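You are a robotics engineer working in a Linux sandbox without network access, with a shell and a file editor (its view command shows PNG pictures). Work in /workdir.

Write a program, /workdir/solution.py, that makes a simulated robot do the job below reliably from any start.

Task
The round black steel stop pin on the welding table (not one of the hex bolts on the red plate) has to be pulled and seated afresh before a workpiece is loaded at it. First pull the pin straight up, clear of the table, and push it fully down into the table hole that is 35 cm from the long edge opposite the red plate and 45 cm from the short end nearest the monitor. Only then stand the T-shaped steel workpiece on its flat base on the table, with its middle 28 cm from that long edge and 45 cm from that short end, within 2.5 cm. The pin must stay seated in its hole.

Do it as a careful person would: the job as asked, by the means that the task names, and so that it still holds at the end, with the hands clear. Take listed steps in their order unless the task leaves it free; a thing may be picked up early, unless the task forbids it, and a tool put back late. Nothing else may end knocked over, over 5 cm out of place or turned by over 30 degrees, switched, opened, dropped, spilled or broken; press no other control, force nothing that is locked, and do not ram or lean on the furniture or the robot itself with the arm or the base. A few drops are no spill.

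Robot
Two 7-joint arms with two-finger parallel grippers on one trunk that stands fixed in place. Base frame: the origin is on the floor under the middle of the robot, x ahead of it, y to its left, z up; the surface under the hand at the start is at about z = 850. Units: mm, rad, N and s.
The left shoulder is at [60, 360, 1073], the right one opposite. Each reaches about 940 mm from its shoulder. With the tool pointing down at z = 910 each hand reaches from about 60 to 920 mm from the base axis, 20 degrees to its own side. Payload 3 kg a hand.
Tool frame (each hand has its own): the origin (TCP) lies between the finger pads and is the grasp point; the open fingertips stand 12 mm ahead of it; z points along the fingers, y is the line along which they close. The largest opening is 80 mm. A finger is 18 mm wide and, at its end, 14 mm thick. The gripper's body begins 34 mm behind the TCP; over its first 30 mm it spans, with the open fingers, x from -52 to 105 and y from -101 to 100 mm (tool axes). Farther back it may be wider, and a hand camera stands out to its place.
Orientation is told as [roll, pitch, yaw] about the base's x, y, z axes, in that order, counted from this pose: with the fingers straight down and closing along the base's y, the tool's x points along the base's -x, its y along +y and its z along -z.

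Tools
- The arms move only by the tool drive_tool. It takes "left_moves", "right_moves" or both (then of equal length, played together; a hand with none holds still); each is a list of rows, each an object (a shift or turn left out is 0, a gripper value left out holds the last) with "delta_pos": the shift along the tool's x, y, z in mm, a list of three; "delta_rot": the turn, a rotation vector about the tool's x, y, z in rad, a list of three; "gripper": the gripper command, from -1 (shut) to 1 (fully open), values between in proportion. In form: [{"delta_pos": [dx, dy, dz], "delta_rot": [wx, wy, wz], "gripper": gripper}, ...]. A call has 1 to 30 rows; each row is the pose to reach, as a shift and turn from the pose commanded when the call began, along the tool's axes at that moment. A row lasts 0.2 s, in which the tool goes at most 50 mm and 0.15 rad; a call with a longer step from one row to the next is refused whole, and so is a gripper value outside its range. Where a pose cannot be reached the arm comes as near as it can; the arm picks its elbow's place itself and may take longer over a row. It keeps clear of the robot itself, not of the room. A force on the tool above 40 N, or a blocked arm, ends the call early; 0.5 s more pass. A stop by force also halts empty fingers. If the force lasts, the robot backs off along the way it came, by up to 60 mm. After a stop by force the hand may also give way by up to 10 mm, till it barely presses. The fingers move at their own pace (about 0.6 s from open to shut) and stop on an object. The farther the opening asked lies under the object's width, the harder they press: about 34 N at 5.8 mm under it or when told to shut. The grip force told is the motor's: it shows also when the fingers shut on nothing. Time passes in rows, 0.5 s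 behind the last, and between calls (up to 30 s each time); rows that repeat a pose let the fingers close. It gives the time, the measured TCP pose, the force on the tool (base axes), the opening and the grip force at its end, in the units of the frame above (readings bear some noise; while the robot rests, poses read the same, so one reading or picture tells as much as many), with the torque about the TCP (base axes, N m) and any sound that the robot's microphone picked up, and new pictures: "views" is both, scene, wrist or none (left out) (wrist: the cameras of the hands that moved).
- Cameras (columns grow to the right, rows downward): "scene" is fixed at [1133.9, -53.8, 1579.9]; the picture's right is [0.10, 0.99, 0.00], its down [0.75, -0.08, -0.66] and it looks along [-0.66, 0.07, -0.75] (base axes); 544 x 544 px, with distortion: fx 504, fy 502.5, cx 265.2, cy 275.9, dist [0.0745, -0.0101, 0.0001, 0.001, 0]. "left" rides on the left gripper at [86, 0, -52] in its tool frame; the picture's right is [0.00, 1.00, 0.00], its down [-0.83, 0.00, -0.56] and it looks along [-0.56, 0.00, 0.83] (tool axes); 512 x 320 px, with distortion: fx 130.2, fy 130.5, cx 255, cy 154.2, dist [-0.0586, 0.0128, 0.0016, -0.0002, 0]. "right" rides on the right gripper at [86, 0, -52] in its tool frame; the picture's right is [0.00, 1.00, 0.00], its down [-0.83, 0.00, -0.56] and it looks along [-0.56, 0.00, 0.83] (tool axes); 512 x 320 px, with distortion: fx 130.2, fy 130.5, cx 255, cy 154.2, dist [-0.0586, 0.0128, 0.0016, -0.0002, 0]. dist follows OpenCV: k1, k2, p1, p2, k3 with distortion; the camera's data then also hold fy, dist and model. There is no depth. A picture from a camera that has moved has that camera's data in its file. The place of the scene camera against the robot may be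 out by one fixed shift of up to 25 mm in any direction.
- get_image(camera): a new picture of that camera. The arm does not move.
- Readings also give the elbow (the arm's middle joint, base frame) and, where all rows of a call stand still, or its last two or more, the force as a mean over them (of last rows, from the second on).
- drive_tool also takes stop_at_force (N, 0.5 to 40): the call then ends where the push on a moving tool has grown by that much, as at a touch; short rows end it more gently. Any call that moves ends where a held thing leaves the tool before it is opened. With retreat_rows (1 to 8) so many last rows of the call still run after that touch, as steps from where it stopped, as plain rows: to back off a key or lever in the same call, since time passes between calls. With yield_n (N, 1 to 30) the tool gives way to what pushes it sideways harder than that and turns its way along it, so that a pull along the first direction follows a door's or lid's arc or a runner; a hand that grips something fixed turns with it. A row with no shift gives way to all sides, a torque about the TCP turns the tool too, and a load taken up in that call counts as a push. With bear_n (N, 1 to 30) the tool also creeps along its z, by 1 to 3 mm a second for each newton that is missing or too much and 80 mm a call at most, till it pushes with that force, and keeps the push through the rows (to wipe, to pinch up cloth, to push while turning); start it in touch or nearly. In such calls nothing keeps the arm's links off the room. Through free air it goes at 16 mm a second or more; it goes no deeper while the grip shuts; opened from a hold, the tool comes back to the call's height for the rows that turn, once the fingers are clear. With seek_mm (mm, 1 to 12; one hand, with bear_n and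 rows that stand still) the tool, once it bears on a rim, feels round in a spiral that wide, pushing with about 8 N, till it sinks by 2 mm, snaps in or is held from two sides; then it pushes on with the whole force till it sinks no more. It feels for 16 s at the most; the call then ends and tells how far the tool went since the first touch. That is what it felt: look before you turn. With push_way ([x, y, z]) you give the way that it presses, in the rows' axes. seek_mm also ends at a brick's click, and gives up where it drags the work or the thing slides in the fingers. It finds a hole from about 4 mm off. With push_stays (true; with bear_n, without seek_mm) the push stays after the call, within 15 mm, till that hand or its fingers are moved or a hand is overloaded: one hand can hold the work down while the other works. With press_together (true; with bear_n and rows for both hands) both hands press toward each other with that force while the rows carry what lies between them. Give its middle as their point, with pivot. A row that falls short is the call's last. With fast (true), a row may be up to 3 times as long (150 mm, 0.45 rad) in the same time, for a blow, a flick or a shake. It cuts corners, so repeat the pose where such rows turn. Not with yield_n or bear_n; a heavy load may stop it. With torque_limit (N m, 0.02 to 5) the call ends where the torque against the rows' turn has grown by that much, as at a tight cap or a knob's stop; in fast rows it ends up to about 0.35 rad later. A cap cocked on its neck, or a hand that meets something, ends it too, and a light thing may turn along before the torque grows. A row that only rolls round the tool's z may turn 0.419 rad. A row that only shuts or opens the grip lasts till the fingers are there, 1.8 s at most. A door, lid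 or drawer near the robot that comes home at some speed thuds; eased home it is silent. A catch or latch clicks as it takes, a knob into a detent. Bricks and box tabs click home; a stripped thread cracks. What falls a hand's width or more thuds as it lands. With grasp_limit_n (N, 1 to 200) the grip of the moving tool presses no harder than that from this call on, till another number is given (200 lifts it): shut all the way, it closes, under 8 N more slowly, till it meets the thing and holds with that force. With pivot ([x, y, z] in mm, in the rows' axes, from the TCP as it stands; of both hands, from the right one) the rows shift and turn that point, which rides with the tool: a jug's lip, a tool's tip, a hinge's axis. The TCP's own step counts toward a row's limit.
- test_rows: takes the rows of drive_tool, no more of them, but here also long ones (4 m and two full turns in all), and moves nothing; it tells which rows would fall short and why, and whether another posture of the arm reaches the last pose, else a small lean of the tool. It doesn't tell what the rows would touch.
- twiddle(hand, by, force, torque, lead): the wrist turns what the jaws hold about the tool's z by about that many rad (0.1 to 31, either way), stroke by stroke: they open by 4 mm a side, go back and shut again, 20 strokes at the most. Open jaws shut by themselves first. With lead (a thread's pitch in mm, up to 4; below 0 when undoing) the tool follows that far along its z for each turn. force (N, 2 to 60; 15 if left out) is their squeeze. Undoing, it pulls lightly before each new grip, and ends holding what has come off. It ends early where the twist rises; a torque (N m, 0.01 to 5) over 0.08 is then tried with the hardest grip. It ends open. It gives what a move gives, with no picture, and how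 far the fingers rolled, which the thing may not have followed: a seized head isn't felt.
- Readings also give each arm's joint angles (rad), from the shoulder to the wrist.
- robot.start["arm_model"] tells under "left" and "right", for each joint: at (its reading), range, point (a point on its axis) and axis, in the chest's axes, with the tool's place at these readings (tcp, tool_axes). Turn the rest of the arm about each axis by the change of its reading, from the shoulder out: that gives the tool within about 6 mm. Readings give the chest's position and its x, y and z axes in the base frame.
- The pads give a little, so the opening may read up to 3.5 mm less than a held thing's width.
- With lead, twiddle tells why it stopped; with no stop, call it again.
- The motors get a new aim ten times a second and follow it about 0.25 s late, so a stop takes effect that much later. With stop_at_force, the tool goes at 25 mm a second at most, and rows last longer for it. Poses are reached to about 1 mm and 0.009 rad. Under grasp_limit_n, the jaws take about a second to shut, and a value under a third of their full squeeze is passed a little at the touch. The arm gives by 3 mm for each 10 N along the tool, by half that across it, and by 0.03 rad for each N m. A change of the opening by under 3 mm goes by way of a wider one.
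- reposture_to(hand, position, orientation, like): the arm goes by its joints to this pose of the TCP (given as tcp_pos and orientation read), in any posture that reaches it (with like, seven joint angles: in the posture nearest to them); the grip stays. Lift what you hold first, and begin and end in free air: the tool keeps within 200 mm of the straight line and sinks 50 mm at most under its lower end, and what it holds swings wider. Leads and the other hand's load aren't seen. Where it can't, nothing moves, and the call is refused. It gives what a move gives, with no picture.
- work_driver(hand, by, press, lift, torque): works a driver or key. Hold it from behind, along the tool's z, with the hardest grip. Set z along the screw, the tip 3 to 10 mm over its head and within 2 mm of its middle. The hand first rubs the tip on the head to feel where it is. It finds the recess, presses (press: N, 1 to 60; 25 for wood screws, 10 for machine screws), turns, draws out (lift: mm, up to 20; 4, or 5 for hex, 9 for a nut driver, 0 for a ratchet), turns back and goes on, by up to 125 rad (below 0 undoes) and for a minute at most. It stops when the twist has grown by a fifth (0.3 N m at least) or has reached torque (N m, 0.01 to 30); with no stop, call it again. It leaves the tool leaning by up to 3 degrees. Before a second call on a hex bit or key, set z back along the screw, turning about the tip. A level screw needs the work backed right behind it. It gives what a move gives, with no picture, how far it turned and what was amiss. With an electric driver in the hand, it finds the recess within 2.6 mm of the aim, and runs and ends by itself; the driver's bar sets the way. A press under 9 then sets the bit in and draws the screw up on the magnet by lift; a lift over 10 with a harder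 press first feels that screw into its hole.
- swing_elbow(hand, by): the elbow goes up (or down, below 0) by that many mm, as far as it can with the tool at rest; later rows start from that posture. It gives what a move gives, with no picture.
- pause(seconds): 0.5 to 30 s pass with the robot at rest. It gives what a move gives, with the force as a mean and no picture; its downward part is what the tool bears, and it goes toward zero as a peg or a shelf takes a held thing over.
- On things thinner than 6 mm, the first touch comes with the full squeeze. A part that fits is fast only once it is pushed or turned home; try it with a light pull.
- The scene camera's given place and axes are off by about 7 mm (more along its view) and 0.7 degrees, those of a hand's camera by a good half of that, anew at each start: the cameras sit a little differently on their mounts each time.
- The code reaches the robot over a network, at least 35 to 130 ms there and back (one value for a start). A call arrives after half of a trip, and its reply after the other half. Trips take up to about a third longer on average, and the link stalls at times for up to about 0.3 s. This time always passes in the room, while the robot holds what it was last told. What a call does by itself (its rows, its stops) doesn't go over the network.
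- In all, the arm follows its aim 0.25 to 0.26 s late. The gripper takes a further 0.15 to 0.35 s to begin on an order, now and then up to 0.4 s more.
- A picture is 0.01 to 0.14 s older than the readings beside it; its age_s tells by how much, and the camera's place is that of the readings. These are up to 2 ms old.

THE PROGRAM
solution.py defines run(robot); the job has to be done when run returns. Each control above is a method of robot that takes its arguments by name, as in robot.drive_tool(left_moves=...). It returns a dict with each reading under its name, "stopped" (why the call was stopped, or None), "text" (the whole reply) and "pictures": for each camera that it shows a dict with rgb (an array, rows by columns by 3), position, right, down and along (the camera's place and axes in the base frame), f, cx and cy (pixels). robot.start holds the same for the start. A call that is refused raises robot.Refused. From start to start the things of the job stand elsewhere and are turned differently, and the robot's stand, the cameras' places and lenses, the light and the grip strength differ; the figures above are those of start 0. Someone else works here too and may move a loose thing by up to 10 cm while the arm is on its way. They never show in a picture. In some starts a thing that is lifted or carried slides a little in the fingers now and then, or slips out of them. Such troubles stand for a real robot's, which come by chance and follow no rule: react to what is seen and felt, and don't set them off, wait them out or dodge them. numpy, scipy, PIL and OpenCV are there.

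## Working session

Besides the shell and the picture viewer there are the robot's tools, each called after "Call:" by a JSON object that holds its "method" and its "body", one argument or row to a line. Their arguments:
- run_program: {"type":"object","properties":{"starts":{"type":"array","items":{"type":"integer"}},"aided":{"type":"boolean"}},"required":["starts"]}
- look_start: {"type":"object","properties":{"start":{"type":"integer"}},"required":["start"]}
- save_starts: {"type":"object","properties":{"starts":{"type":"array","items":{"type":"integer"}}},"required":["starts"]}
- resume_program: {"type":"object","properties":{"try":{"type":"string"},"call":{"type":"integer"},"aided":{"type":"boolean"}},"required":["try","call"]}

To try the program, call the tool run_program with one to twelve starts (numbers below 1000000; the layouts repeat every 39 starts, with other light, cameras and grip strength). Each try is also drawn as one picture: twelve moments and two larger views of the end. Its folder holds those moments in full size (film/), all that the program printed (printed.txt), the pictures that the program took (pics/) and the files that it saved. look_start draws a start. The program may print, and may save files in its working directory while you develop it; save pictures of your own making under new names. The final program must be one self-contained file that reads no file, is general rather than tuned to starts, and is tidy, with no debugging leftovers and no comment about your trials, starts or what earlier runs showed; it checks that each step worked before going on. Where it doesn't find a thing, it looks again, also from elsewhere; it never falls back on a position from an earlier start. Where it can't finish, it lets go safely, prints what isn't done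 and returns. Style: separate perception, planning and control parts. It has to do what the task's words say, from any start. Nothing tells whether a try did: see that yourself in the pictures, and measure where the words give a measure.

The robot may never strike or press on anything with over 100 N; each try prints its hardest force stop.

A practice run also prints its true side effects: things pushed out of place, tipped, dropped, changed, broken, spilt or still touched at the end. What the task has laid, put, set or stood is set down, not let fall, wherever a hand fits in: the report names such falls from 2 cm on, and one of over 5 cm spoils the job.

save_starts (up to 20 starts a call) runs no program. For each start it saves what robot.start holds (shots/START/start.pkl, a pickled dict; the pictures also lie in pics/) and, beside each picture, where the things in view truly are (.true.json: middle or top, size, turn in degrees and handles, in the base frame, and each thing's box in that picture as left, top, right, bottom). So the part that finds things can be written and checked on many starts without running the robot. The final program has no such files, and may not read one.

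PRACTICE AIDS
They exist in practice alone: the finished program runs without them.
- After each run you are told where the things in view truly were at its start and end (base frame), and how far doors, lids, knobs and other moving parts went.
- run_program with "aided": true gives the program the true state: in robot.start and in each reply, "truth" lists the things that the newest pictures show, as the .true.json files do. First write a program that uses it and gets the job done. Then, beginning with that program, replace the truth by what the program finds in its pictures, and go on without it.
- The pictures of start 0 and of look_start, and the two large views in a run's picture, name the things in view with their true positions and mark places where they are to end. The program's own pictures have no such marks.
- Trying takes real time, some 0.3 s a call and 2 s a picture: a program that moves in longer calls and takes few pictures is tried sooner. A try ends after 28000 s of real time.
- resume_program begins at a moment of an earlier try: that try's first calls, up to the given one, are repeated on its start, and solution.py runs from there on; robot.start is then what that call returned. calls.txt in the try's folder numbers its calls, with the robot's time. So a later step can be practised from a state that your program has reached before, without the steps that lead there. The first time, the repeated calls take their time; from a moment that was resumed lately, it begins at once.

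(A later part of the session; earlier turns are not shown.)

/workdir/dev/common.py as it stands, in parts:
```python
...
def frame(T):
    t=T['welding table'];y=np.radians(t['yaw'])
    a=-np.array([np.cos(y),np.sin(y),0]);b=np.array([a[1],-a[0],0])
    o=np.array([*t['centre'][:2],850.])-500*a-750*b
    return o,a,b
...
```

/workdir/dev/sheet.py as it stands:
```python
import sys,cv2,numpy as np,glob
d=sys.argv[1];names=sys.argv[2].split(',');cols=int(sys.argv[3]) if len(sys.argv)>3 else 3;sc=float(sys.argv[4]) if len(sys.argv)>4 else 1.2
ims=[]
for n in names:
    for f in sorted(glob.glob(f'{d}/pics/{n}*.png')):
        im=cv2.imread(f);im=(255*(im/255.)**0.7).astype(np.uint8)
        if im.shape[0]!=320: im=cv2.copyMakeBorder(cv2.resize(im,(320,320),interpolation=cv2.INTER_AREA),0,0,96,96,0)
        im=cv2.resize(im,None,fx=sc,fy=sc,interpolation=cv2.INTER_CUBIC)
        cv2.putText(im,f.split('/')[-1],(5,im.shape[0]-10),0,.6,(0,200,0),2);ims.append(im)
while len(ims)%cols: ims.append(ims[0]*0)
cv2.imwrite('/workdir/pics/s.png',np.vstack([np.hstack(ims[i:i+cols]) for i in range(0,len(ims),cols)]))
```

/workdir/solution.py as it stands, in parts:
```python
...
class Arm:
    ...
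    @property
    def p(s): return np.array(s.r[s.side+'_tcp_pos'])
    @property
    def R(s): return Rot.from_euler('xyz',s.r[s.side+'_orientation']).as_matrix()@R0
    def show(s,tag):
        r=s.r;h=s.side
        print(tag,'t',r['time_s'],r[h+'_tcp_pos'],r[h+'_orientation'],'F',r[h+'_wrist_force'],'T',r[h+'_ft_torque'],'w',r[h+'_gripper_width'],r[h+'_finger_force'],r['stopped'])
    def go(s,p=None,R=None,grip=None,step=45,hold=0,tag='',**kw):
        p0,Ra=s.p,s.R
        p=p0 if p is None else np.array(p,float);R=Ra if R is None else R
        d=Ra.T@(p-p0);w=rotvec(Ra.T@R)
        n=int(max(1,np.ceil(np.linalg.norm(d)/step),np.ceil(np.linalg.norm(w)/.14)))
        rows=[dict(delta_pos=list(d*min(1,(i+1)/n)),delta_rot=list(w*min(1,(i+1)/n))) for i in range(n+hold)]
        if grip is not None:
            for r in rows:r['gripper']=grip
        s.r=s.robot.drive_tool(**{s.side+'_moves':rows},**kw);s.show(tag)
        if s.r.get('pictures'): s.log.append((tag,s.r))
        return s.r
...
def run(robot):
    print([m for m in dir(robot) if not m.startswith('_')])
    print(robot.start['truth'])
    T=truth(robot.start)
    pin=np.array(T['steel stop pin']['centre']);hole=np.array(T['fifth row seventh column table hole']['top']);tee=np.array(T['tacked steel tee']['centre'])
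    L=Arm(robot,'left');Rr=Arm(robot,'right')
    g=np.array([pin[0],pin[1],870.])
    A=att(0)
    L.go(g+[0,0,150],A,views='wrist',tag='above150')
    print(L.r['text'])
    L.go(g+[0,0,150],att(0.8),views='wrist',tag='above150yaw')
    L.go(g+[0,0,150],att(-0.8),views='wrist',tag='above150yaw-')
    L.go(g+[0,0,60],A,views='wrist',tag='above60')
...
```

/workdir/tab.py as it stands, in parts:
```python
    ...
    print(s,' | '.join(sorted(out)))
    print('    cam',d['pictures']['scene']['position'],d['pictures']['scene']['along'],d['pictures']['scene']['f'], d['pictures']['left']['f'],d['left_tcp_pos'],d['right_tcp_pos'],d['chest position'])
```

```bash
cd /workdir/dev; cat > core1.py <<'E'
import numpy as np, pickle, itertools
from collections import namedtuple
from scipy.spatial.transform import Rotation
UP=np.array([0,0,1.]); TOOL_DOWN=np.diag([-1.,1,-1])
def rot(v): return Rotation.from_rotvec(v).as_matrix()
def rotvec(R): return Rotation.from_matrix(R).as_rotvec()
def wrap(a): return (a+np.pi)%(2*np.pi)-np.pi
def heading(a): return np.array([np.cos(a),np.sin(a),0.])
def bearing(v): return np.arctan2(v[1],v[0])
def attitude(yaw,lean=0.): return rot(UP*yaw)@rot([0,-lean,0])@TOOL_DOWN
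Pose=namedtuple('Pose','p R')
class Arm:
    def __init__(s,robot,side,log):
        s.robot=robot;s.side=side;s.r=robot.start;s.log=log
        m=robot.start['arm_model'][side];pt=np.array(m['point'])
        s.shoulder=np.array(robot.start['chest position'])+pt[1]
        s.sign=np.sign(m['axis'][6][2]);s.mid=s.sign*np.mean(m['range'][6]);s.half=np.ptp(m['range'][6])/2
        s.cmd=s.pose
    @property
    def pose(s): return Pose(np.array(s.r[s.side+'_tcp_pos']),Rotation.from_euler('xyz',s.r[s.side+'_orientation']).as_matrix()@TOOL_DOWN)
    def split(s,q):
        z=q.R[:,2];ax=np.cross(-UP,z);n=np.linalg.norm(ax)
        tilt=ax*(np.arctan2(n,-z[2])/n if n>1e-9 else 1)
        yaw=bearing(-(rot(-tilt)@q.R)[:,0]);mid=bearing(q.p-s.shoulder)+s.mid
        return mid+wrap(yaw-mid),tilt,abs(wrap(yaw-mid))
    def slack(s,q):
        z=q.R[:,2];P=q.p-207*z-s.shoulder;h=P@z
        return 719.4-np.hypot(np.linalg.norm(P-h*z)-88,h)
    def reaches(s,q,margin=10): return s.slack(q)>=margin and s.split(q)[2]<s.half-.4
    def show(s,tag):
        r=s.r;h=s.side
        T={x['name']:x for x in r.get('truth',[])}
        tr=' '.join(f"{k[-3:]}{x['centre']},{x['yaw']},{x['tilt']}" for k,x in T.items() if 'steel' in k)
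        print(h[0],tag,r['time_s'],r[h+'_tcp_pos'],r[h+'_orientation'],'F',r.get(h+'_mean force',r[h+'_wrist_force']),'T',r[h+'_ft_torque'],'w',r[h+'_gripper_width'],r[h+'_finger_force'],'|',tr,'|',r['stopped'] or '')
    def go(s,*targets,grip=None,step=45,hold=0,tag='',**kw):
        path=[];a=s.cmd
        for b in targets:
            (ya,ta,_),(yb,tb,_)=s.split(a),s.split(b)
            n=int(max(1,np.ceil(np.linalg.norm(b.p-a.p)/step),np.ceil((abs(yb-ya)+np.linalg.norm(tb-ta))/(.14*min(1,step/30+.2)))))
            for k in np.arange(1,n+1)/n: path.append(Pose(a.p+k*(b.p-a.p),rot(ta+k*(tb-ta))@attitude(ya+k*(yb-ya))))
            a=b
        path+=[a]*hold
        views=kw.pop('views',None)
        while path:
            part,path=path[:30],path[30:];c=s.cmd
            rows=[dict(delta_pos=(c.R.T@(q.p-c.p)).tolist(),delta_rot=rotvec(c.R.T@q.R).tolist()) for q in part]
            if grip is not None:
                for r in rows:r['gripper']=grip/40-1
            if views and not path: kw['views']=views
            s.r=s.robot.drive_tool(**{s.side+'_moves':rows},**kw);s.show(tag)
            if s.r.get('pictures'): s.log.append((s.side,tag,s.r))
            s.cmd=part[-1]
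            if s.r['stopped'] or 'bear_n' in kw or np.linalg.norm(s.pose.p-s.cmd.p)>6:
                if not s.r['stopped']: print('   TEXT',s.r['text'].split('\n')[-2:], s.cmd.p)
                s.cmd=s.pose;return False
        return True
def up(q,dz): return Pose(q.p+dz*UP,q.R)
def back(q,d): return Pose(q.p-d*q.R[:,2],q.R)
def truth(r): return {x['name']:x for x in r['truth']}
def tee_of(r):
    t=truth(r)['tacked steel tee'];return np.array([*t['centre'][:2],850.]),np.radians(t['yaw'])+np.pi/2
def plan_tee(arms,c,y,goal):
    w=heading(y);n=np.cross(UP,w);best=None
    for arm in arms:
      for flip in (0,np.pi):
        for rho in np.radians(np.arange(-36,37,3)):
            for phi in np.radians(np.arange(-15,16,5)):
                for off in range(-60,61,10):
                    cost=abs(np.degrees(rho))+.5*abs(np.degrees(phi))+.3*abs(off)+.02*off**2
                    if best and cost>=best[0]: continue
                    Rr=rot(w*rho);Ru=rot(n*phi)@attitude(y+flip);e=-20*n*np.sign(rho)
                    q=Pose(c+e+Rr@(32*UP-e)+off*w,Rr@Ru)
                    cost+=abs(wrap(y+flip-bearing(q.p-arm.shoulder)))-.01*min(arm.slack(q),100)
                    if best and cost>=best[0]: continue
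                    if arm.reaches(q) and arm.reaches(back(q,60),5) and arm.reaches(Pose(goal+40*UP+off*w,Ru)): best=(cost,arm,q,Ru,off,rho,phi)
    return best
def look_pose(arm,target,height,yaw=None):
    for pull in range(0,400,20):
        az=bearing(target-arm.shoulder);q=Pose(target+height*UP-pull*heading(az),attitude(az+(yaw or 0)))
        if arm.reaches(q,25): return q
def park(arm):
    arm.go(Pose(arm.shoulder+[360,np.sign(arm.shoulder[1])*60,110],attitude(0)),tag='park')
def run(robot):
    log=[('both','start',robot.start)]
    try: job(robot,log)
    finally: pickle.dump(log,open('log.pkl','wb'))
def job(robot,log):
    arms=[Arm(robot,h,log) for h in ('left','right')]
    T=truth(robot.start)
    pin=np.array([*T['steel stop pin']['centre'][:2],850.]);hole=np.array([*T['fifth row seventh column table hole']['top'][:2],850.])
    a=-heading(np.radians(T['welding table']['yaw']));b=np.cross(a,UP)
    best=None
    for arm in arms:
        for lean in np.radians(np.arange(0,25,2)):
            R=attitude(bearing(hole-arm.shoulder),lean)
            if all(arm.reaches(Pose(x+z*UP,R),14) for x in (pin,hole) for z in (20,80)):
                c=np.degrees(lean)-.01*arm.slack(Pose(hole,R))+.001*np.linalg.norm(pin-arm.shoulder)
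                if not best or c<best[0]: best=(c,arm,R)
    _,arm,R=best;other=arms[1-arms.index(arm)]
    if np.linalg.norm(other.pose.p-hole)<700 or np.linalg.norm(other.pose.p-pin)<700: park(other)
    az=bearing(hole-arm.shoulder)
    q=Pose(arm.shoulder+430*heading(az)+200*UP,attitude(bearing(a),0.))
    arm.go(q,views='both',tag='survey0')
    arm.go(Pose(q.p,attitude(bearing(a),.6)),views='wrist',tag='survey1')
    mid=(pin+hole)/2
    arm.go(look_pose(arm,hole,200,-.9),views='wrist',tag='cal0')
    arm.go(look_pose(arm,mid,170,.9),views='wrist',tag='cal1')
    g=Pose(pin+20*UP,R)
    arm.go(up(g,60),grip=56,views='wrist',tag='pinhover')
    arm.go(g,step=15,stop_at_force=10,tag='pinat')
    arm.go(grip=0,hold=2,tag='pinshut',views='wrist')
    arm.go(up(g,38),step=8,hold=3,tag='pulled',views='wrist')
    h=Pose(hole+20*UP,R)
    arm.go(up(h,38),step=25,hold=3,tag='over',views='both')
    if arm.r[arm.side+'_gripper_width']>20:
        arm.go(up(h,-3),step=5,stop_at_force=10,tag='insert')
        if arm.pose.p[2]>h.p[2]+12:
            arm.go(hold=2,bear_n=12,seek_mm=8,tag='seek');print(arm.r['text'].split('\n')[-1])
        arm.go(grip=50,hold=2,tag='open')
    arm.go(up(arm.cmd,60),views='both',tag='pindone')
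    arm.go(look_pose(arm,hole+120*b,200),views='both',tag='teelook')
    goal=hole-70*a
    c,y=tee_of(arm.r)
    for k in range(4):
        plan=plan_tee(arms,c,y,goal)
        if plan is None: print('UNREACHABLE',c);return
        _,arm2,q,Ru,off,rho,phi=plan;print('plan',arm2.side,off,np.degrees([rho,phi]))
        if arm2 is not arm or k==0:
            if arm2 is not arm: park(arm)
            arm=arm2
            arm.go(look_pose(arm,c,170),views='wrist',tag='teehigh')
        arm.go(back(q,60),grip=66,views='wrist',tag='teehover')
        arm.go(hold=3,views='wrist',tag='teehover2')
        c2,y2=tee_of(arm.r)
        if np.linalg.norm(c2-c)<3: break
        c,y=c2,y2;arm.go(back(q,100),views='wrist',tag='moved');c,y=tee_of(arm.r)
    arm.go(q,step=15,stop_at_force=10,views='wrist',tag='teeat')
    arm.go(grip=0,hold=4,tag='teeshut')
    radial=heading(bearing(q.p-arm.shoulder))
    arm.go(Pose(q.p+10*UP-3*radial,q.R),step=5,hold=3,views='wrist',tag='teelift')
    w=heading(y);z=44*UP+off*w
    u,v=(c-hole)@a,(c-hole)@b
    way=[]
    if u>-60:
        side=max(v,135)
        way=[hole+u*a+side*b,hole-70*a+side*b]
        if not arm.reaches(Pose(way[0]+z,Ru),5):
            way=[Pose(way[0]+q.p-c+10*UP-10*radial,q.R),Pose(hole+min(u,0)*a+side*b+z,Ru),Pose(way[1]+z,Ru)]
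        else: way=[Pose(x+z,Ru) for x in way]
    arm.go(*way,Pose(goal+z,Ru),step=25,hold=3,views='both',tag='teecarry')
    if arm.r[arm.side+'_gripper_width']>3:
        arm.go(Pose(goal+z-20*UP,Ru),step=3,stop_at_force=9,tag='teedown')
    arm.go(grip=40,hold=2,tag='teeopen')
    arm.go(up(arm.cmd,70),views='wrist',tag='teedone')
    arm.go(look_pose(arm,goal,200),views='both',tag='end')
E
cp core1.py ../solution.py
```

```text
(no output)
```

Call:
{"method": "run_program", "body": {
  "starts": [1,3,5,18,19,29],
  "aided": true
}}

```text
start 1: the program ran to its end; ended at 64 s after 29 calls; force stops 0; side effects: none; picture: runs/005_start1/film.png
truly, at the start (base frame, mm): steel stop pin middle [750.0, 200.0, 855.0], turned 180.0 degrees; fifth row seventh column table hole top [750.0, 0.0, 824.0], turned 180.0 degrees; tacked steel tee middle [841.0, -31.0, 875.0], turned 180.0 degrees; welding table middle [900.0, -300.0, 425.0], turned 180.0 degrees
truly, at the end (base frame, mm): steel stop pin middle [750.0, 0.0, 855.0], turned -180.0 degrees; fifth row seventh column table hole top [750.0, 0.0, 824.0], turned 180.0 degrees; tacked steel tee middle [681.0, 1.0, 875.0], turned -178.0 degrees; welding table middle [900.0, -300.0, 425.0], turned 180.0 degrees
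truly, parts that move: pliers handle turns from 24 (shut) to 0 (open) degrees: -0 at the start, -0 to -0 on the way, -0 at the end
 -0.1, -0.3] T [0.01, 0.0, -0.01] w 66.0 0.1 | pin[750.0, 0.0, 855.0],-180.0,0 tee[884.0, -67.0, 875.0],-177.0,0 | 
r teehover2 41.7 [822.5, -36.6, 944.2] [-0.206, -0.084, 1.585] F [-0.26, -0.02, -0.11] T [0.02, 0.0, -0.01] w 66.0 0.0 | pin[750.0, 0.0, 855.0],-180.0,0 tee[890.0, -72.0, 875.0],-178.0,0 | 
r moved 42.6 [814.5, -38.0, 985.0] [-0.213, -0.085, 1.586] F [-1.0, 0.0, 0.5] T [0.01, -0.01, 0.01] w 66.0 0.1 | pin[750.0, 0.0, 855.0],-180.0,0 tee[890.0, -72.0, 875.0],-178.0,0 | 
plan right 0 [21.  5.]
r teehover 44.8 [855.0, -78.2, 945.0] [-0.37, -0.082, 1.641] F [-0.5, 0.0, 0.7] T [0.02, 0.02, -0.02] w 66.0 0.0 | pin[750.0, 0.0, 855.0],-180.0,0 tee[890.0, -72.0, 875.0],-178.0,0 | 
r teehover2 46.0 [855.1, -78.3, 943.4] [-0.368, -0.082, 1.639] F [-0.1, 0.15, 0.14] T [0.01, 0.01, 0.0] w 66.0 0.1 | pin[750.0, 0.0, 855.0],-180.0,0 tee[890.0, -72.0, 875.0],-178.0,0 | 
r teeat 49.0 [877.9, -72.8, 886.3] [-0.368, -0.08, 1.639] F [0.4, -0.1, -0.3] T [-0.01, 0.0, 0.0] w 66.0 0.0 | pin[750.0, 0.0, 855.0],-180.0,0 tee[890.0, -72.0, 875.0],-178.0,0 | 
r teeshut 51.2 [877.4, -72.9, 892.5] [-0.367, -0.082, 1.64] F [-1.85, 0.01, 4.92] T [-0.31, 0.23, 0.1] w 5.8 25.2 | pin[750.0, 0.0, 855.0],-180.0,0 tee[882.0, -71.0, 880.0],-178.0,21 | 
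r teelift 53.0 [875.1, -74.2, 894.4] [-0.366, -0.082, 1.637] F [-0.24, -0.11, -6.23] T [0.02, 0.02, 0.04] w 5.8 25.2 | pin[750.0, 0.0, 855.0],-180.0,0 tee[880.0, -73.0, 882.0],-178.0,21 | 
r teecarry 57.6 [680.0, -0.7, 892.7] [-0.002, -0.089, 1.607] F [0.15, 0.48, -6.32] T [-0.03, -0.02, -0.01] w 5.8 24.8 | pin[750.0, 0.0, 855.0],-180.0,0 tee[680.0, 1.0, 879.0],-178.0,0 | 
r teedown 59.2 [680.4, -0.3, 889.0] [-0.002, -0.091, 1.607] F [-0.9, 0.1, -3.3] T [-0.18, 0.15, -0.04] w 5.8 24.5 | pin[750.0, 0.0, 855.0],-180.0,0 tee[680.0, 1.0, 875.0],-178.0,0 | stopped in row 5 (right hand): the force on the tool changed by as much as was asked; the commanded pose now lies on the row's line, as far along as the tool got
r teeopen 60.6 [680.4, -0.3, 889.0] [0.0, -0.091, 1.607] F [0.03, 0.22, -0.88] T [0.01, -0.01, 0.02] w 40.1 0.0 | pin[750.0, 0.0, 855.0],-180.0,0 tee[681.0, 1.0, 875.0],-178.0,0 | 
r teedone 61.6 [680.3, 0.7, 960.8] [0.0, -0.091, 1.607] F [0.0, -0.3, 0.0] T [-0.01, -0.03, 0.0] w 40.1 0.0 | pin[750.0, 0.0, 855.0],-180.0,0 tee[681.0, 1.0, 875.0],-178.0,0 | 
r end 64.0 [680.2, 0.4, 1049.2] [-0.004, 0.005, 0.52] F [0.0, 0.0, -1.1] T [0.03, 0.03, -0.01] w 40.1 0.0 | pin[750.0, 0.0, 855.0],-180.0,0 tee[681.0, 1.0, 875.0],-178.0,0 |

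start 3: the program ran to its end; ended at 62 s after 26 calls; force stops 1, the hardest at 40 N; side effects: none; picture: runs/005_start3/film.png
truly, at the start (base frame, mm): steel stop pin middle [750.0, 300.0, 855.0], turned 180.0 degrees; fifth row seventh column table hole top [750.0, 100.0, 824.0], turned 180.0 degrees; tacked steel tee middle [919.0, 48.0, 875.0], turned 180.0 degrees; welding table middle [900.0, -200.0, 425.0], turned 180.0 degrees
truly, at the end (base frame, mm): steel stop pin middle [750.0, 100.0, 855.0], turned -180.0 degrees; fifth row seventh column table hole top [750.0, 100.0, 824.0], turned 180.0 degrees; tacked steel tee middle [904.0, 34.0, 875.0], turned 180.0 degrees; welding table middle [900.0, -200.0, 425.0], turned 180.0 degrees; pliers handle middle [525.0, -589.0, 856.0], turned to -0.0 degrees (shut 24.0, open 0.0); welding pliers middle [541.0, -616.0, 857.0], turned -173.0 degrees
truly, parts that move: pliers handle turns from 24 (shut) to 0 (open) degrees: -0 at the start, -0 to -0 on the way, -0 at the end

l teehigh 41.5 [769.6, 102.7, 1020.1] [-0.007, -0.002, -0.346] F [0.1, -0.1, 1.3] T [0.03, 0.04, 0.02] w 49.6 0.0 | pin[750.0, 100.0, 855.0],-180.0,0 tee[919.0, 48.0, 875.0],180.0,0 | 
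l teehover 44.9 [861.4, 48.6, 936.5] [0.627, 0.004, -1.574] F [0.3, -1.0, -0.1] T [0.02, 0.01, 0.02] w 66.1 0.1 | pin[750.0, 100.0, 855.0],-180.0,0 tee[919.0, 48.0, 875.0],180.0,0 | 
l teehover2 46.0 [861.4, 48.7, 936.6] [0.627, 0.002, -1.572] F [0.1, 0.07, 0.03] T [0.0, -0.03, 0.01] w 66.1 0.2 | pin[750.0, 100.0, 855.0],-180.0,0 tee[919.0, 48.0, 875.0],180.0,0 | 
l teeat 49.0 [895.1, 49.7, 887.4] [0.624, 0.0, -1.573] F [-0.1, -0.7, 1.2] T [-0.02, 0.04, 0.0] w 66.0 0.1 | pin[750.0, 100.0, 855.0],-180.0,0 tee[919.0, 48.0, 875.0],180.0,0 | 
l teeshut 51.4 [896.9, 49.6, 896.8] [0.625, -0.003, -1.573] F [0.6, 1.27, 8.58] T [0.04, 0.33, 0.01] w 14.7 25.9 | pin[750.0, 100.0, 855.0],-180.0,0 tee[901.0, 48.0, 876.0],180.0,2 | 
   TEXT ['chest position: [-0.4, 0.1, 1073.1]', 'chest axes: [[1.0, 0.0, 0.0004], [0.0, 1.0, 0.0], [-0.0004, 0.0, 1.0]]'] [896.37121181  48.         887.64424887]
l teelift 52.8 [893.8, 49.6, 898.4] [0.635, -0.002, -1.571] F [-0.45, 3.79, 12.92] T [-0.02, 0.25, -0.02] w 13.5 25.9 | pin[750.0, 100.0, 855.0],-180.0,0 tee[899.0, 48.0, 877.0],180.0,7 | 
l teecarry 53.9 [890.4, 28.1, 902.3] [0.63, -0.002, -1.572] F [-4.2, 0.4, 2.8] T [-0.36, -0.02, -0.16] w 5.7 25.6 | pin[750.0, 100.0, 855.0],-180.0,0 tee[905.0, 26.0, 882.0],180.0,35 | stopped in row 3 (left hand): the force on the tool passed its limit at 40 N (the readings are from after the stop); the commanded pose is now the measured one
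l teedown 56.3 [873.7, 35.4, 903.1] [0.586, -0.002, -1.58] F [-1.7, 0.5, 0.5] T [0.16, 0.13, 0.14] w 5.6 26.4 | pin[750.0, 100.0, 855.0],-180.0,0 tee[888.0, 34.0, 882.0],180.0,33 | stopped in row 9 (left hand): the force on the tool changed by as much as was asked; the commanded pose now lies on the row's line, as far along as the tool got
l teeopen 57.7 [874.4, 34.8, 902.9] [0.591, -0.009, -1.58] F [-0.2, 0.19, 0.04] T [-0.02, -0.04, -0.01] w 39.8 0.1 | pin[750.0, 100.0, 855.0],-180.0,0 tee[904.0, 34.0, 875.0],180.0,0 | 
l teedone 58.7 [874.0, 36.6, 973.5] [0.59, -0.003, -1.581] F [0.8, 0.3, 0.3] T [0.03, 0.02, -0.03] w 39.8 0.2 | pin[750.0, 100.0, 855.0],-180.0,0 tee[904.0, 34.0, 875.0],180.0,0 | 
l end 61.9 [678.7, 98.2, 1048.9] [-0.002, -0.011, -0.391] F [0.1, -0.3, 0.3] T [0.0, 0.04, 0.06] w 39.8 0.0 | pin[750.0, 100.0, 855.0],-180.0,0 tee[904.0, 34.0, 875.0],180.0,0 |

start 5: the program ran to its end; ended at 65 s after 25 calls; force stops 0; side effects: none; picture: runs/005_start5/film.png
truly, at the start (base frame, mm): steel stop pin middle [200.0, -800.0, 855.0], turned 90.0 degrees; fifth row seventh column table hole top [0.0, -800.0, 824.0], turned 90.0 degrees; tacked steel tee middle [7.0, -1061.0, 875.0], turned 90.0 degrees; welding table middle [-300.0, -950.0, 425.0], turned 90.0 degrees
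truly, at the end (base frame, mm): steel stop pin middle [0.0, -800.0, 855.0], turned 91.0 degrees; fifth row seventh column table hole top [0.0, -800.0, 824.0], turned 90.0 degrees; tacked steel tee middle [1.0, -730.0, 875.0], turned 90.0 degrees; welding table middle [-300.0, -950.0, 425.0], turned 90.0 degrees
0.003, -0.03, -1.703] F [-0.6, -1.0, -0.7] T [0.01, 0.01, 0.02] w 50.5 0.0 | pin[0.0, -800.0, 855.0],91.0,0 tee[7.0, -1061.0, 875.0],90.0,0 | 
r teelook 35.4 [-121.4, -800.9, 1049.8] [0.0, 0.003, -1.96] F [0.8, 0.4, -0.5] T [0.07, -0.02, -0.03] w 50.5 0.0 | pin[0.0, -800.0, 855.0],91.0,0 tee[7.0, -1061.0, 875.0],90.0,0 | 
plan right 0 [0. 0.]
r teehigh 39.1 [5.6, -1061.0, 1021.1] [-0.002, 0.002, -1.651] F [-0.1, -0.1, -0.5] T [-0.02, -0.01, -0.01] w 50.5 0.1 | pin[0.0, -800.0, 855.0],91.0,0 tee[7.0, -1061.0, 875.0],90.0,0 | 
r teehover 41.9 [6.0, -1061.0, 941.7] [-0.005, -0.002, 3.136] F [0.6, 0.8, 0.3] T [0.0, 0.02, 0.0] w 66.5 0.2 | pin[0.0, -800.0, 855.0],91.0,0 tee[7.0, -1061.0, 875.0],90.0,0 | 
r teehover2 43.8 [7.0, -1061.3, 941.8] [-0.005, -0.001, -3.142] F [0.03, 0.27, -0.18] T [0.01, 0.04, 0.03] w 66.5 0.2 | pin[0.0, -800.0, 855.0],91.0,0 tee[7.0, -1061.0, 875.0],90.0,0 | 
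r teeat 46.8 [6.4, -1060.9, 881.4] [-0.005, -0.002, 3.142] F [0.6, 0.7, 0.4] T [0.01, -0.02, -0.04] w 66.5 0.1 | pin[0.0, -800.0, 855.0],91.0,0 tee[7.0, -1061.0, 875.0],90.0,0 | 
r teeshut 49.2 [6.4, -1060.9, 881.5] [-0.002, -0.003, 3.142] F [0.19, 0.26, 0.17] T [-0.06, -0.15, -0.08] w 6.0 30.6 | pin[0.0, -800.0, 855.0],91.0,0 tee[7.0, -1061.0, 875.0],90.0,0 | 
r teelift 51.0 [6.8, -1058.7, 890.8] [-0.005, -0.002, 3.142] F [0.01, 0.18, -6.34] T [-0.01, 0.02, 0.02] w 6.0 30.9 | pin[0.0, -800.0, 855.0],91.0,0 tee[8.0, -1059.0, 885.0],90.0,0 | 
r teecarry 57.4 [-0.6, -730.3, 894.6] [0.0, -0.003, 3.142] F [0.37, -0.07, -6.35] T [-0.01, 0.0, 0.0] w 6.0 31.0 | pin[0.0, -800.0, 855.0],91.0,0 tee[0.0, -730.0, 888.0],90.0,0 | 
r teedown 59.4 [0.5, -729.5, 881.8] [-0.004, -0.003, 3.141] F [0.5, 1.7, -7.3] T [-0.02, -0.02, 0.01] w 6.0 31.7 | pin[0.0, -800.0, 855.0],91.0,0 tee[2.0, -730.0, 875.0],90.0,0 | stopped in row 7 (right hand): the force on the tool changed by as much as was asked; the commanded pose now lies on the row's line, as far along as the tool got
r teeopen 60.7 [0.5, -729.9, 881.8] [0.0, -0.004, 3.142] F [-0.21, 0.31, -0.95] T [-0.01, 0.06, -0.01] w 40.1 0.1 | pin[0.0, -800.0, 855.0],91.0,0 tee[1.0, -730.0, 875.0],90.0,0 | 
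r teedone 61.7 [0.4, -729.6, 951.9] [0.0, -0.004, -3.142] F [0.5, -0.4, -0.3] T [0.04, 0.02, 0.01] w 40.1 0.0 | pin[0.0, -800.0, 855.0],91.0,0 tee[1.0, -730.0, 875.0],90.0,0 | 
r end 64.5 [-0.7, -729.6, 1050.4] [0.007, -0.002, -1.726] F [0.2, 0.0, 0.1] T [-0.01, -0.01, -0.01] w 40.1 0.0 | pin[0.0, -800.0, 855.0],91.0,0 tee[1.0, -730.0, 875.0],90.0,0 |

start 18: the program ran to its end; ended at 74 s after 27 calls; force stops 0; side effects: none; picture: runs/005_start18/film.png
truly, at the start (base frame, mm): steel stop pin middle [800.0, 200.0, 855.0], turned 180.0 degrees; fifth row seventh column table hole top [800.0, 0.0, 824.0], turned 180.0 degrees; tacked steel tee middle [713.0, -273.0, 875.0], turned 180.0 degrees; welding table middle [950.0, -300.0, 425.0], turned 180.0 degrees
truly, at the end (base frame, mm): steel stop pin middle [801.0, 7.0, 881.0], turned -172.0 degrees; fifth row seventh column table hole top [800.0, 0.0, 824.0], turned 180.0 degrees; tacked steel tee middle [730.0, 0.0, 875.0], turned 180.0 degrees; welding table middle [950.0, -300.0, 425.0], turned 180.0 degrees
0.005, -0.581] F [-0.8, 0.6, -0.5] T [-0.06, 0.03, 0.03] w 50.4 0.1 | pin[801.0, 7.0, 881.0],-172.0,0 tee[713.0, -273.0, 875.0],180.0,0 | 
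plan right 0 [0. 0.]
l park 50.5 [422.6, 422.0, 1182.2] [-0.004, 0.007, -0.005] F [-0.2, -0.6, 0.8] T [0.0, 0.04, 0.0] w 50.4 0.0 | pin[801.0, 7.0, 881.0],-172.0,0 tee[713.0, -273.0, 875.0],180.0,0 | 
r teehigh 53.0 [712.8, -271.5, 1020.9] [0.004, 0.003, 0.131] F [-0.2, -0.4, -0.3] T [-0.03, 0.01, 0.0] w 80.2 0.1 | pin[801.0, 7.0, 881.0],-172.0,0 tee[713.0, -273.0, 875.0],180.0,0 | 
r teehover 55.9 [712.0, -272.2, 941.5] [0.003, 0.002, 1.572] F [-0.7, 0.9, 0.5] T [-0.03, -0.01, -0.01] w 65.8 0.0 | pin[801.0, 7.0, 881.0],-172.0,0 tee[713.0, -273.0, 875.0],180.0,0 | 
r teehover2 57.1 [711.9, -271.9, 942.0] [0.003, 0.002, 1.57] F [0.25, 0.02, 0.03] T [-0.01, 0.03, 0.03] w 65.8 0.1 | pin[801.0, 7.0, 881.0],-172.0,0 tee[713.0, -273.0, 875.0],180.0,0 | 
r teeat 60.1 [713.5, -272.2, 882.0] [0.002, 0.002, 1.57] F [0.0, -0.1, 0.4] T [0.03, -0.01, -0.02] w 65.8 0.2 | pin[801.0, 7.0, 881.0],-172.0,0 tee[713.0, -273.0, 875.0],180.0,0 | 
r teeshut 62.0 [713.0, -271.4, 882.1] [0.0, 0.001, 1.571] F [-0.59, -0.19, 0.26] T [-0.13, -0.13, -0.09] w 5.9 21.7 | pin[801.0, 7.0, 881.0],-172.0,0 tee[713.0, -273.0, 875.0],-180.0,0 | 
r teelift 63.8 [709.2, -271.4, 891.7] [0.004, 0.002, 1.571] F [-0.08, 0.07, -6.52] T [0.02, 0.02, 0.01] w 5.9 21.9 | pin[801.0, 7.0, 881.0],-172.0,0 tee[709.0, -273.0, 885.0],-180.0,0 | 
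r teecarry 67.2 [730.6, -0.6, 893.5] [0.004, 0.002, 1.571] F [-0.18, 0.44, -6.34] T [0.01, 0.01, -0.02] w 5.9 21.9 | pin[801.0, 7.0, 881.0],-172.0,0 tee[731.0, -2.0, 886.0],-180.0,0 | 
r teedown 69.2 [729.6, 1.4, 882.3] [0.002, 0.0, 1.571] F [1.1, 0.0, -6.7] T [-0.01, 0.04, -0.01] w 5.9 22.1 | pin[801.0, 7.0, 881.0],-172.0,0 tee[729.0, 0.0, 875.0],-180.0,0 | stopped in row 7 (right hand): the force on the tool changed by as much as was asked; the commanded pose now lies on the row's line, as far along as the tool got
r teeopen 70.5 [729.6, 1.3, 882.3] [0.002, 0.0, 1.571] F [-0.1, 0.03, -1.03] T [0.03, 0.02, 0.0] w 39.9 0.1 | pin[801.0, 7.0, 881.0],-172.0,0 tee[730.0, 0.0, 875.0],180.0,0 | 
r teedone 71.5 [730.0, 1.1, 951.5] [0.002, 0.0, 1.571] F [0.4, 0.8, 0.4] T [0.01, 0.03, 0.01] w 39.9 0.0 | pin[801.0, 7.0, 881.0],-172.0,0 tee[730.0, 0.0, 875.0],180.0,0 | 
r end 73.7 [711.5, -9.7, 1048.9] [0.002, -0.004, 0.492] F [0.7, 0.1, -1.0] T [0.01, 0.04, 0.04] w 39.9 0.0 | pin[801.0, 7.0, 881.0],-172.0,0 tee[730.0, 0.0, 875.0],180.0,0 |

start 19: the program ran to its end; ended at 65 s after 27 calls; force stops 1, the hardest at 40 N; side effects: none; picture: runs/005_start19/film.png
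truly, at the start (base frame, mm): steel stop pin middle [750.0, 300.0, 855.0], turned 10.0 degrees; fifth row seventh column table hole top [750.0, 0.0, 824.0], turned -180.0 degrees; tacked steel tee middle [790.0, -8.0, 875.0], turned -180.0 degrees; welding table middle [900.0, -300.0, 425.0], turned -180.0 degrees
truly, at the end (base frame, mm): steel stop pin middle [750.0, 0.0, 855.0], turned 10.0 degrees; fifth row seventh column table hole top [750.0, 0.0, 824.0], turned -180.0 degrees; tacked steel tee middle [682.0, -112.0, 875.0], turned -180.0 degrees; welding table middle [900.0, -300.0, 425.0], turned -180.0 degrees
, -8.0, 875.0],-180.0,0 | 
r teehover 47.8 [788.4, -18.5, 939.1] [0.002, -0.173, 1.567] F [0.5, 0.4, -0.7] T [-0.02, 0.01, 0.0] w 66.0 0.0 | pin[750.0, 0.0, 855.0],10.0,0 tee[790.0, -8.0, 875.0],-180.0,0 | 
r teehover2 49.1 [788.4, -18.5, 939.2] [0.002, -0.173, 1.567] F [0.05, 0.12, -0.25] T [0.04, -0.01, 0.03] w 66.0 0.1 | pin[750.0, 0.0, 855.0],10.0,0 tee[790.0, -8.0, 875.0],-180.0,0 | 
r teeat 52.0 [789.6, -10.3, 898.7] [0.006, -0.173, 1.567] F [-0.4, 1.0, 1.4] T [0.0, 0.05, 0.0] w 66.1 0.1 | pin[750.0, 0.0, 855.0],10.0,0 tee[790.0, -8.0, 875.0],-180.0,0 | stopped in row 4 (right hand): the force on the tool changed by as much as was asked; the commanded pose now lies on the row's line, as far along as the tool got
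r teeshut 54.0 [789.9, -10.8, 898.5] [0.002, -0.173, 1.569] F [-0.4, -0.23, 0.35] T [0.0, 0.0, 0.07] w 5.9 44.1 | pin[750.0, 0.0, 855.0],10.0,0 tee[790.0, -8.0, 875.0],180.0,0 | 
r teelift 55.6 [789.7, -10.8, 898.6] [-0.009, -0.175, 1.571] F [3.36, 1.35, 8.91] T [-0.25, 0.15, 0.03] w 5.9 43.9 | pin[750.0, 0.0, 855.0],10.0,0 tee[790.0, -8.0, 875.0],180.0,0 | 
   TEXT ['chest position: [-0.3, 0.0, 1073.0]', 'chest axes: [[1.0, 0.0, 0.0001], [0.0, 1.0, -0.0001], [-0.0001, 0.0001, 1.0]]'] [787.29760606  -9.30271524 892.        ]
r teecarry 58.6 [682.0, -122.7, 895.8] [-0.002, -0.18, 1.571] F [-0.2, 1.7, 0.2] T [-0.35, -0.06, -0.02] w 5.9 44.3 | pin[750.0, 0.0, 855.0],10.0,0 tee[682.0, -117.0, 875.0],-180.0,0 | stopped in row 13 (right hand): the force on the tool passed its limit at 40 N (the readings are from after the stop); the commanded pose is now the measured one
r teedown 60.2 [681.8, -117.4, 896.1] [-0.002, -0.181, 1.571] F [-0.1, 2.2, -0.1] T [0.29, 0.01, 0.07] w 5.9 43.9 | pin[750.0, 0.0, 855.0],10.0,0 tee[682.0, -112.0, 875.0],-180.0,0 | stopped in row 4 (right hand): the force on the tool changed by as much as was asked; the commanded pose now lies on the row's line, as far along as the tool got
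r teeopen 61.6 [682.5, -118.2, 895.0] [-0.002, -0.181, 1.571] F [-0.59, 0.52, 0.4] T [0.0, 0.03, -0.01] w 40.0 0.1 | pin[750.0, 0.0, 855.0],10.0,0 tee[682.0, -112.0, 875.0],-180.0,0 | 
r teedone 62.8 [681.4, -120.3, 963.6] [-0.005, -0.182, 1.571] F [-0.1, -0.1, -0.4] T [0.0, -0.01, 0.03] w 40.0 0.0 | pin[750.0, 0.0, 855.0],10.0,0 tee[682.0, -112.0, 875.0],-180.0,0 | 
r end 65.2 [678.5, -3.5, 1047.0] [-0.005, -0.002, 0.523] F [0.8, -0.6, -1.4] T [0.0, 0.04, -0.01] w 40.0 0.0 | pin[750.0, 0.0, 855.0],10.0,0 tee[682.0, -112.0, 875.0],-180.0,0 |

start 29: the program ran to its end; ended at 66 s after 29 calls; force stops 1, the hardest at 40 N; side effects: none; picture: runs/005_start29/film.png
truly, at the start (base frame, mm): steel stop pin middle [566.0, -71.0, 855.0], turned -135.0 degrees; fifth row seventh column table hole top [707.0, -212.0, 824.0], turned -135.0 degrees; tacked steel tee middle [939.0, -83.0, 875.0], turned -135.0 degrees; welding table middle [1025.0, -318.0, 425.0], turned -135.0 degrees
truly, at the end (base frame, mm): steel stop pin middle [707.0, -212.0, 855.0], turned -135.0 degrees; fifth row seventh column table hole top [707.0, -212.0, 824.0], turned -135.0 degrees; tacked steel tee middle [932.0, -36.0, 875.0], turned -134.0 degrees; welding table middle [1025.0, -318.0, 425.0], turned -135.0 degrees
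T [0.02, -0.02, -0.03] w 66.6 0.0 | pin[707.0, -212.0, 855.0],-135.0,0 tee[938.0, -8.0, 875.0],-135.0,0 | 
plan right -60 [ 36. -15.]
r teehover 48.0 [843.9, 7.4, 934.0] [0.641, -0.211, -0.939] F [1.1, 0.2, -0.2] T [-0.03, -0.02, -0.04] w 66.6 0.0 | pin[707.0, -212.0, 855.0],-135.0,0 tee[938.0, -8.0, 875.0],-135.0,0 | 
r teehover2 49.3 [844.0, 6.9, 933.9] [0.641, -0.211, -0.939] F [-0.04, -0.11, -0.04] T [0.0, -0.02, -0.01] w 66.6 0.1 | pin[707.0, -212.0, 855.0],-135.0,0 tee[938.0, -8.0, 875.0],-135.0,0 | 
r teeat 52.3 [879.5, 19.2, 889.3] [0.639, -0.211, -0.939] F [-1.3, -0.9, 3.4] T [-0.12, 0.12, 0.02] w 66.4 0.0 | pin[707.0, -212.0, 855.0],-135.0,0 tee[938.0, -8.0, 875.0],-135.0,0 | 
r teeshut 54.4 [880.7, 19.6, 901.5] [0.652, -0.222, -0.935] F [-0.22, -0.17, 13.69] T [-0.26, 0.21, 0.22] w 11.7 37.3 | pin[707.0, -212.0, 855.0],-135.0,0 tee[930.0, -17.0, 878.0],-134.0,9 | 
   TEXT ['chest position: [-0.4, -0.0, 1072.9]', 'chest axes: [[1.0, 0.0, 0.0006], [0.0, 1.0, 0.0], [-0.0006, 0.0, 1.0]]'] [879.57262355  18.42543729 887.64424887]
r teelift 56.1 [877.4, 16.6, 903.4] [0.651, -0.213, -0.942] F [0.31, -1.88, 25.04] T [-0.43, -0.1, 0.17] w 10.2 37.1 | pin[707.0, -212.0, 855.0],-135.0,0 tee[928.0, -20.0, 879.0],-135.0,15 | 
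r teecarry 57.2 [890.9, 3.0, 904.0] [0.642, -0.188, -0.949] F [2.3, 0.3, 0.7] T [0.12, 0.42, 0.05] w 5.7 36.7 | pin[707.0, -212.0, 855.0],-135.0,0 tee[944.0, -30.0, 882.0],-137.0,36 | stopped in row 3 (right hand): the force on the tool passed its limit at 40 N (the readings are from after the stop); the commanded pose is now the measured one
r teedown 60.4 [867.7, -14.9, 904.6] [0.6, -0.213, -0.936] F [-0.5, -1.6, 2.6] T [0.22, 0.25, 0.04] w 5.7 36.9 | pin[707.0, -212.0, 855.0],-135.0,0 tee[921.0, -47.0, 882.0],-135.0,33 | stopped in row 12 (right hand): the force on the tool changed by as much as was asked; the commanded pose now lies on the row's line, as far along as the tool got
r teeopen 61.9 [867.9, -14.0, 904.5] [0.6, -0.213, -0.936] F [-0.07, -0.06, 0.37] T [-0.01, -0.02, 0.02] w 39.8 0.0 | pin[707.0, -212.0, 855.0],-135.0,0 tee[932.0, -36.0, 875.0],-134.0,0 | 
r teedone 62.9 [867.0, -15.1, 973.3] [0.604, -0.213, -0.936] F [-0.2, 1.1, -1.5] T [-0.01, 0.0, -0.01] w 39.8 0.0 | pin[707.0, -212.0, 855.0],-135.0,0 tee[932.0, -36.0, 875.0],-134.0,0 | 
r end 66.1 [657.8, -263.1, 1047.9] [0.002, -0.005, 0.168] F [-0.7, -0.9, 1.2] T [-0.01, -0.02, 0.0] w 39.8 0.1 | pin[707.0, -212.0, 855.0],-135.0,0 tee[932.0, -36.0, 875.0],-134.0,0 |
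```

```bash
cd /workdir; cut -c1-260 runs/005_start18/printed.txt | sed -n 6,16p; for s in 1 3 5 19 29; do echo $s; grep -E " (pulled|over|insert|seek) " runs/005_start$s/printed.txt | cut -c1-170; done; ls runs/005_start18/pics/*.png | xargs -n1 basename | tr '\n' ' '; python3 dev/sheet.py runs/005_start18 002_l,003,008,009,010_l,010_s 3 1.2
```

```text
l pinhover 14.0 [801.0, 200.3, 929.6] [-0.004, -0.174, -0.454] F [0.1, -0.5, 0.5] T [-0.01, -0.04, 0.04] w 56.1 0.0 | pin[800.0, 200.0, 855.0],180.0,0 tee[713.0, -273.0, 875.0],180.0,0 | 
l pinat 16.9 [800.9, 200.5, 869.4] [-0.002, -0.174, -0.45] F [-0.5, -0.5, -0.1] T [-0.03, 0.01, 0.01] w 56.1 0.1 | pin[800.0, 200.0, 855.0],180.0,0 tee[713.0, -273.0, 875.0],180.0,0 | 
l pinshut 18.3 [800.9, 199.5, 869.5] [-0.004, -0.176, -0.45] F [-0.59, -1.21, 0.29] T [-0.01, -0.01, -0.02] w 24.9 21.6 | pin[800.0, 200.0, 855.0],-180.0,0 tee[713.0, -273.0, 875.0],180.0,0 | 
l pulled 20.4 [799.8, 200.6, 907.9] [-0.002, -0.176, -0.45] F [0.05, 0.04, -1.48] T [0.02, 0.0, -0.01] w 24.9 21.9 | pin[800.0, 201.0, 893.0],-180.0,0 tee[713.0, -273.0, 875.0],180.0,0 | 
l over 23.2 [799.8, 0.0, 907.8] [-0.004, -0.176, -0.45] F [-0.24, -0.38, -1.59] T [0.01, 0.01, -0.02] w 24.9 22.5 | pin[799.0, 0.0, 893.0],-180.0,0 tee[713.0, -273.0, 875.0],180.0,0 | 
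l insert 24.9 [799.6, -0.6, 895.6] [-0.002, -0.174, -0.45] F [-0.1, 0.8, 0.1] T [0.03, -0.03, 0.0] w 24.4 22.0 | pin[799.0, 0.0, 881.0],-180.0,1 tee[713.0, -273.0, 875.0],180.0,0 | stopped in row 6 (left hand): the force on the tool changed by as much as was a
l seek 42.1 [802.6, 6.1, 894.8] [-0.004, -0.183, -0.427] F [0.23, 0.73, 6.21] T [-0.05, -0.02, -0.01] w 24.6 21.7 | pin[801.0, 6.0, 881.0],-172.0,1 tee[713.0, -273.0, 875.0],180.0,0 | 
   TEXT ['chest position: [-0.3, 0.0, 1073.3]', 'chest axes: [[1.0, 0.0, 0.0002], [0.0, 1.0, 0.0], [-0.0002, 0.0, 1.0]]'] [ 7.996e+02 -6.000e-01  8.956e+02]
chest axes: [[1.0, 0.0, 0.0002], [0.0, 1.0, 0.0], [-0.0002, 0.0, 1.0]]
l open 44.3 [802.6, 6.1, 894.8] [-0.004, -0.183, -0.427] F [-0.21, 0.05, 0.24] T [-0.02, 0.0, -0.01] w 50.4 0.0 | pin[801.0, 7.0, 881.0],-172.0,0 tee[713.0, -273.0, 875.0],180.0,0 | 
l pindone 45.2 [804.7, 8.8, 949.9] [-0.005, -0.174, -0.428] F [-0.1, -0.1, -0.5] T [0.0, 0.03, -0.03] w 50.4 0.1 | pin[801.0, 7.0, 881.0],-172.0,0 tee[713.0, -273.0, 875.0],180.0,0 | 
1
l pulled 21.0 [749.5, 199.9, 907.3] [-0.003, 0.002, -0.48] F [0.13, -0.04, -1.85] T [-0.02, -0.01, 0.04] w 24.7 24.7 | pin[749.0, 200.0, 893.0],-180.0,0 tee[841.0, -31.0,
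l over 23.8 [749.5, -1.5, 908.5] [-0.003, 0.002, -0.48] F [-0.13, -0.06, -1.79] T [0.01, -0.02, -0.04] w 24.7 24.8 | pin[749.0, -1.0, 894.0],-180.0,0 tee[841.0, -31.0, 87
l insert 26.5 [750.3, -0.4, 869.5] [-0.002, 0.0, -0.48] F [1.8, -0.9, -2.4] T [-0.04, -0.02, -0.02] w 24.7 24.6 | pin[750.0, 0.0, 855.0],-180.0,0 tee[841.0, -31.0, 875.0]
3
l pulled 23.1 [749.5, 300.5, 908.2] [0.0, 0.002, -0.359] F [0.36, -0.04, -1.33] T [0.0, -0.02, -0.01] w 24.8 25.8 | pin[749.0, 301.0, 894.0],180.0,0 tee[919.0, 48.0, 875.
l over 25.8 [749.3, 100.3, 908.8] [0.0, 0.002, -0.359] F [-0.1, -0.18, -1.86] T [0.0, 0.02, -0.01] w 24.8 26.2 | pin[749.0, 100.0, 895.0],180.0,0 tee[919.0, 48.0, 875.0],
l insert 27.6 [751.2, 100.9, 895.3] [0.0, 0.0, -0.359] F [-0.4, 0.2, 0.5] T [0.0, -0.05, 0.02] w 24.8 25.8 | pin[751.0, 101.0, 881.0],180.0,0 tee[919.0, 48.0, 875.0],180.
l seek 35.8 [750.5, 99.3, 869.1] [-0.003, 0.038, -0.358] F [0.59, 0.52, 5.71] T [0.05, -0.02, 0.04] w 24.8 26.0 | pin[750.0, 100.0, 855.0],-180.0,0 tee[919.0, 48.0, 875.0
5
r pulled 20.3 [199.5, -800.9, 907.7] [-0.002, 0.0, -1.705] F [-0.01, -0.14, -1.95] T [0.01, -0.01, 0.03] w 24.5 30.9 | pin[200.0, -801.0, 892.0],90.0,0 tee[7.0, -1061.0, 
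r over 23.1 [-1.2, -799.7, 907.7] [-0.002, 0.0, -1.705] F [-0.32, -0.23, -1.63] T [-0.03, -0.01, -0.01] w 24.5 31.2 | pin[-1.0, -800.0, 892.0],90.0,0 tee[7.0, -1061.0, 87
r insert 24.6 [-0.3, -800.4, 896.5] [-0.002, 0.0, -1.705] F [0.4, 0.5, 0.2] T [0.04, 0.0, 0.01] w 24.5 31.6 | pin[0.0, -801.0, 881.0],90.0,0 tee[7.0, -1061.0, 875.0],90.0
r seek 31.4 [0.3, -799.8, 870.3] [0.003, -0.03, -1.703] F [-0.56, 1.02, 4.78] T [-0.04, 0.02, 0.01] w 24.5 30.8 | pin[0.0, -800.0, 855.0],91.0,0 tee[7.0, -1061.0, 875.0],
19
l pulled 22.7 [750.1, 300.0, 907.6] [0.0, 0.0, -0.478] F [0.03, 0.04, -1.55] T [-0.01, -0.01, -0.01] w 24.3 43.7 | pin[750.0, 300.0, 892.0],10.0,0 tee[790.0, -8.0, 875.0]
l over 26.4 [749.9, -0.1, 907.3] [0.0, 0.0, -0.478] F [0.1, -0.57, -1.68] T [0.01, 0.03, 0.03] w 24.3 43.9 | pin[750.0, 0.0, 892.0],10.0,0 tee[790.0, -8.0, 875.0],-180.0,
l insert 28.1 [750.3, -0.5, 896.3] [0.002, 0.0, -0.478] F [0.5, 0.5, 0.0] T [0.04, -0.05, 0.0] w 24.3 43.7 | pin[750.0, 0.0, 881.0],10.0,0 tee[790.0, -8.0, 875.0],-180.0,
l seek 33.0 [750.3, 0.3, 870.2] [-0.005, 0.0, -0.478] F [-0.77, -0.13, 3.89] T [0.01, -0.04, -0.05] w 24.5 43.8 | pin[750.0, 0.0, 855.0],10.0,1 tee[790.0, -8.0, 875.0],-1
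29
r pulled 22.1 [565.7, -71.0, 908.2] [-0.004, 0.0, 0.225] F [0.04, 0.07, -1.97] T [0.01, 0.03, 0.0] w 24.4 37.4 | pin[566.0, -71.0, 894.0],-135.0,0 tee[939.0, -83.0, 875.0
r over 25.0 [707.2, -211.5, 908.0] [-0.004, 0.0, 0.225] F [0.41, -0.09, -1.85] T [-0.02, 0.0, 0.0] w 24.4 36.9 | pin[707.0, -211.0, 893.0],-135.0,0 tee[939.0, -83.0, 875.
r insert 26.8 [707.6, -211.2, 895.6] [-0.004, -0.002, 0.225] F [-0.1, -0.2, -0.5] T [0.01, -0.03, 0.02] w 24.4 36.9 | pin[708.0, -211.0, 881.0],-135.0,0 tee[939.0, -83.0,
r seek 33.0 [707.0, -212.0, 869.6] [-0.006, 0.004, 0.225] F [0.1, -0.08, 4.19] T [0.01, 0.02, 0.0] w 24.4 36.3 | pin[707.0, -212.0, 855.0],-135.0,0 tee[939.0, -83.0, 875.
000_left.png 000_right.png 000_scene.png 002_left.png 002_scene.png 003_left.png 004_left.png 005_left.png 007_left.png 010_left.png 011_left.png 012_left.png 012_scene.png 017_left.png 017_scene.png 018_left.png 018_scene.png 020_right.png 022_right.png 023_right.png 024_right.png 027_right.png 028_right.png 028_scene.png 031_right.png 032_right.png 032_scene.png 
```

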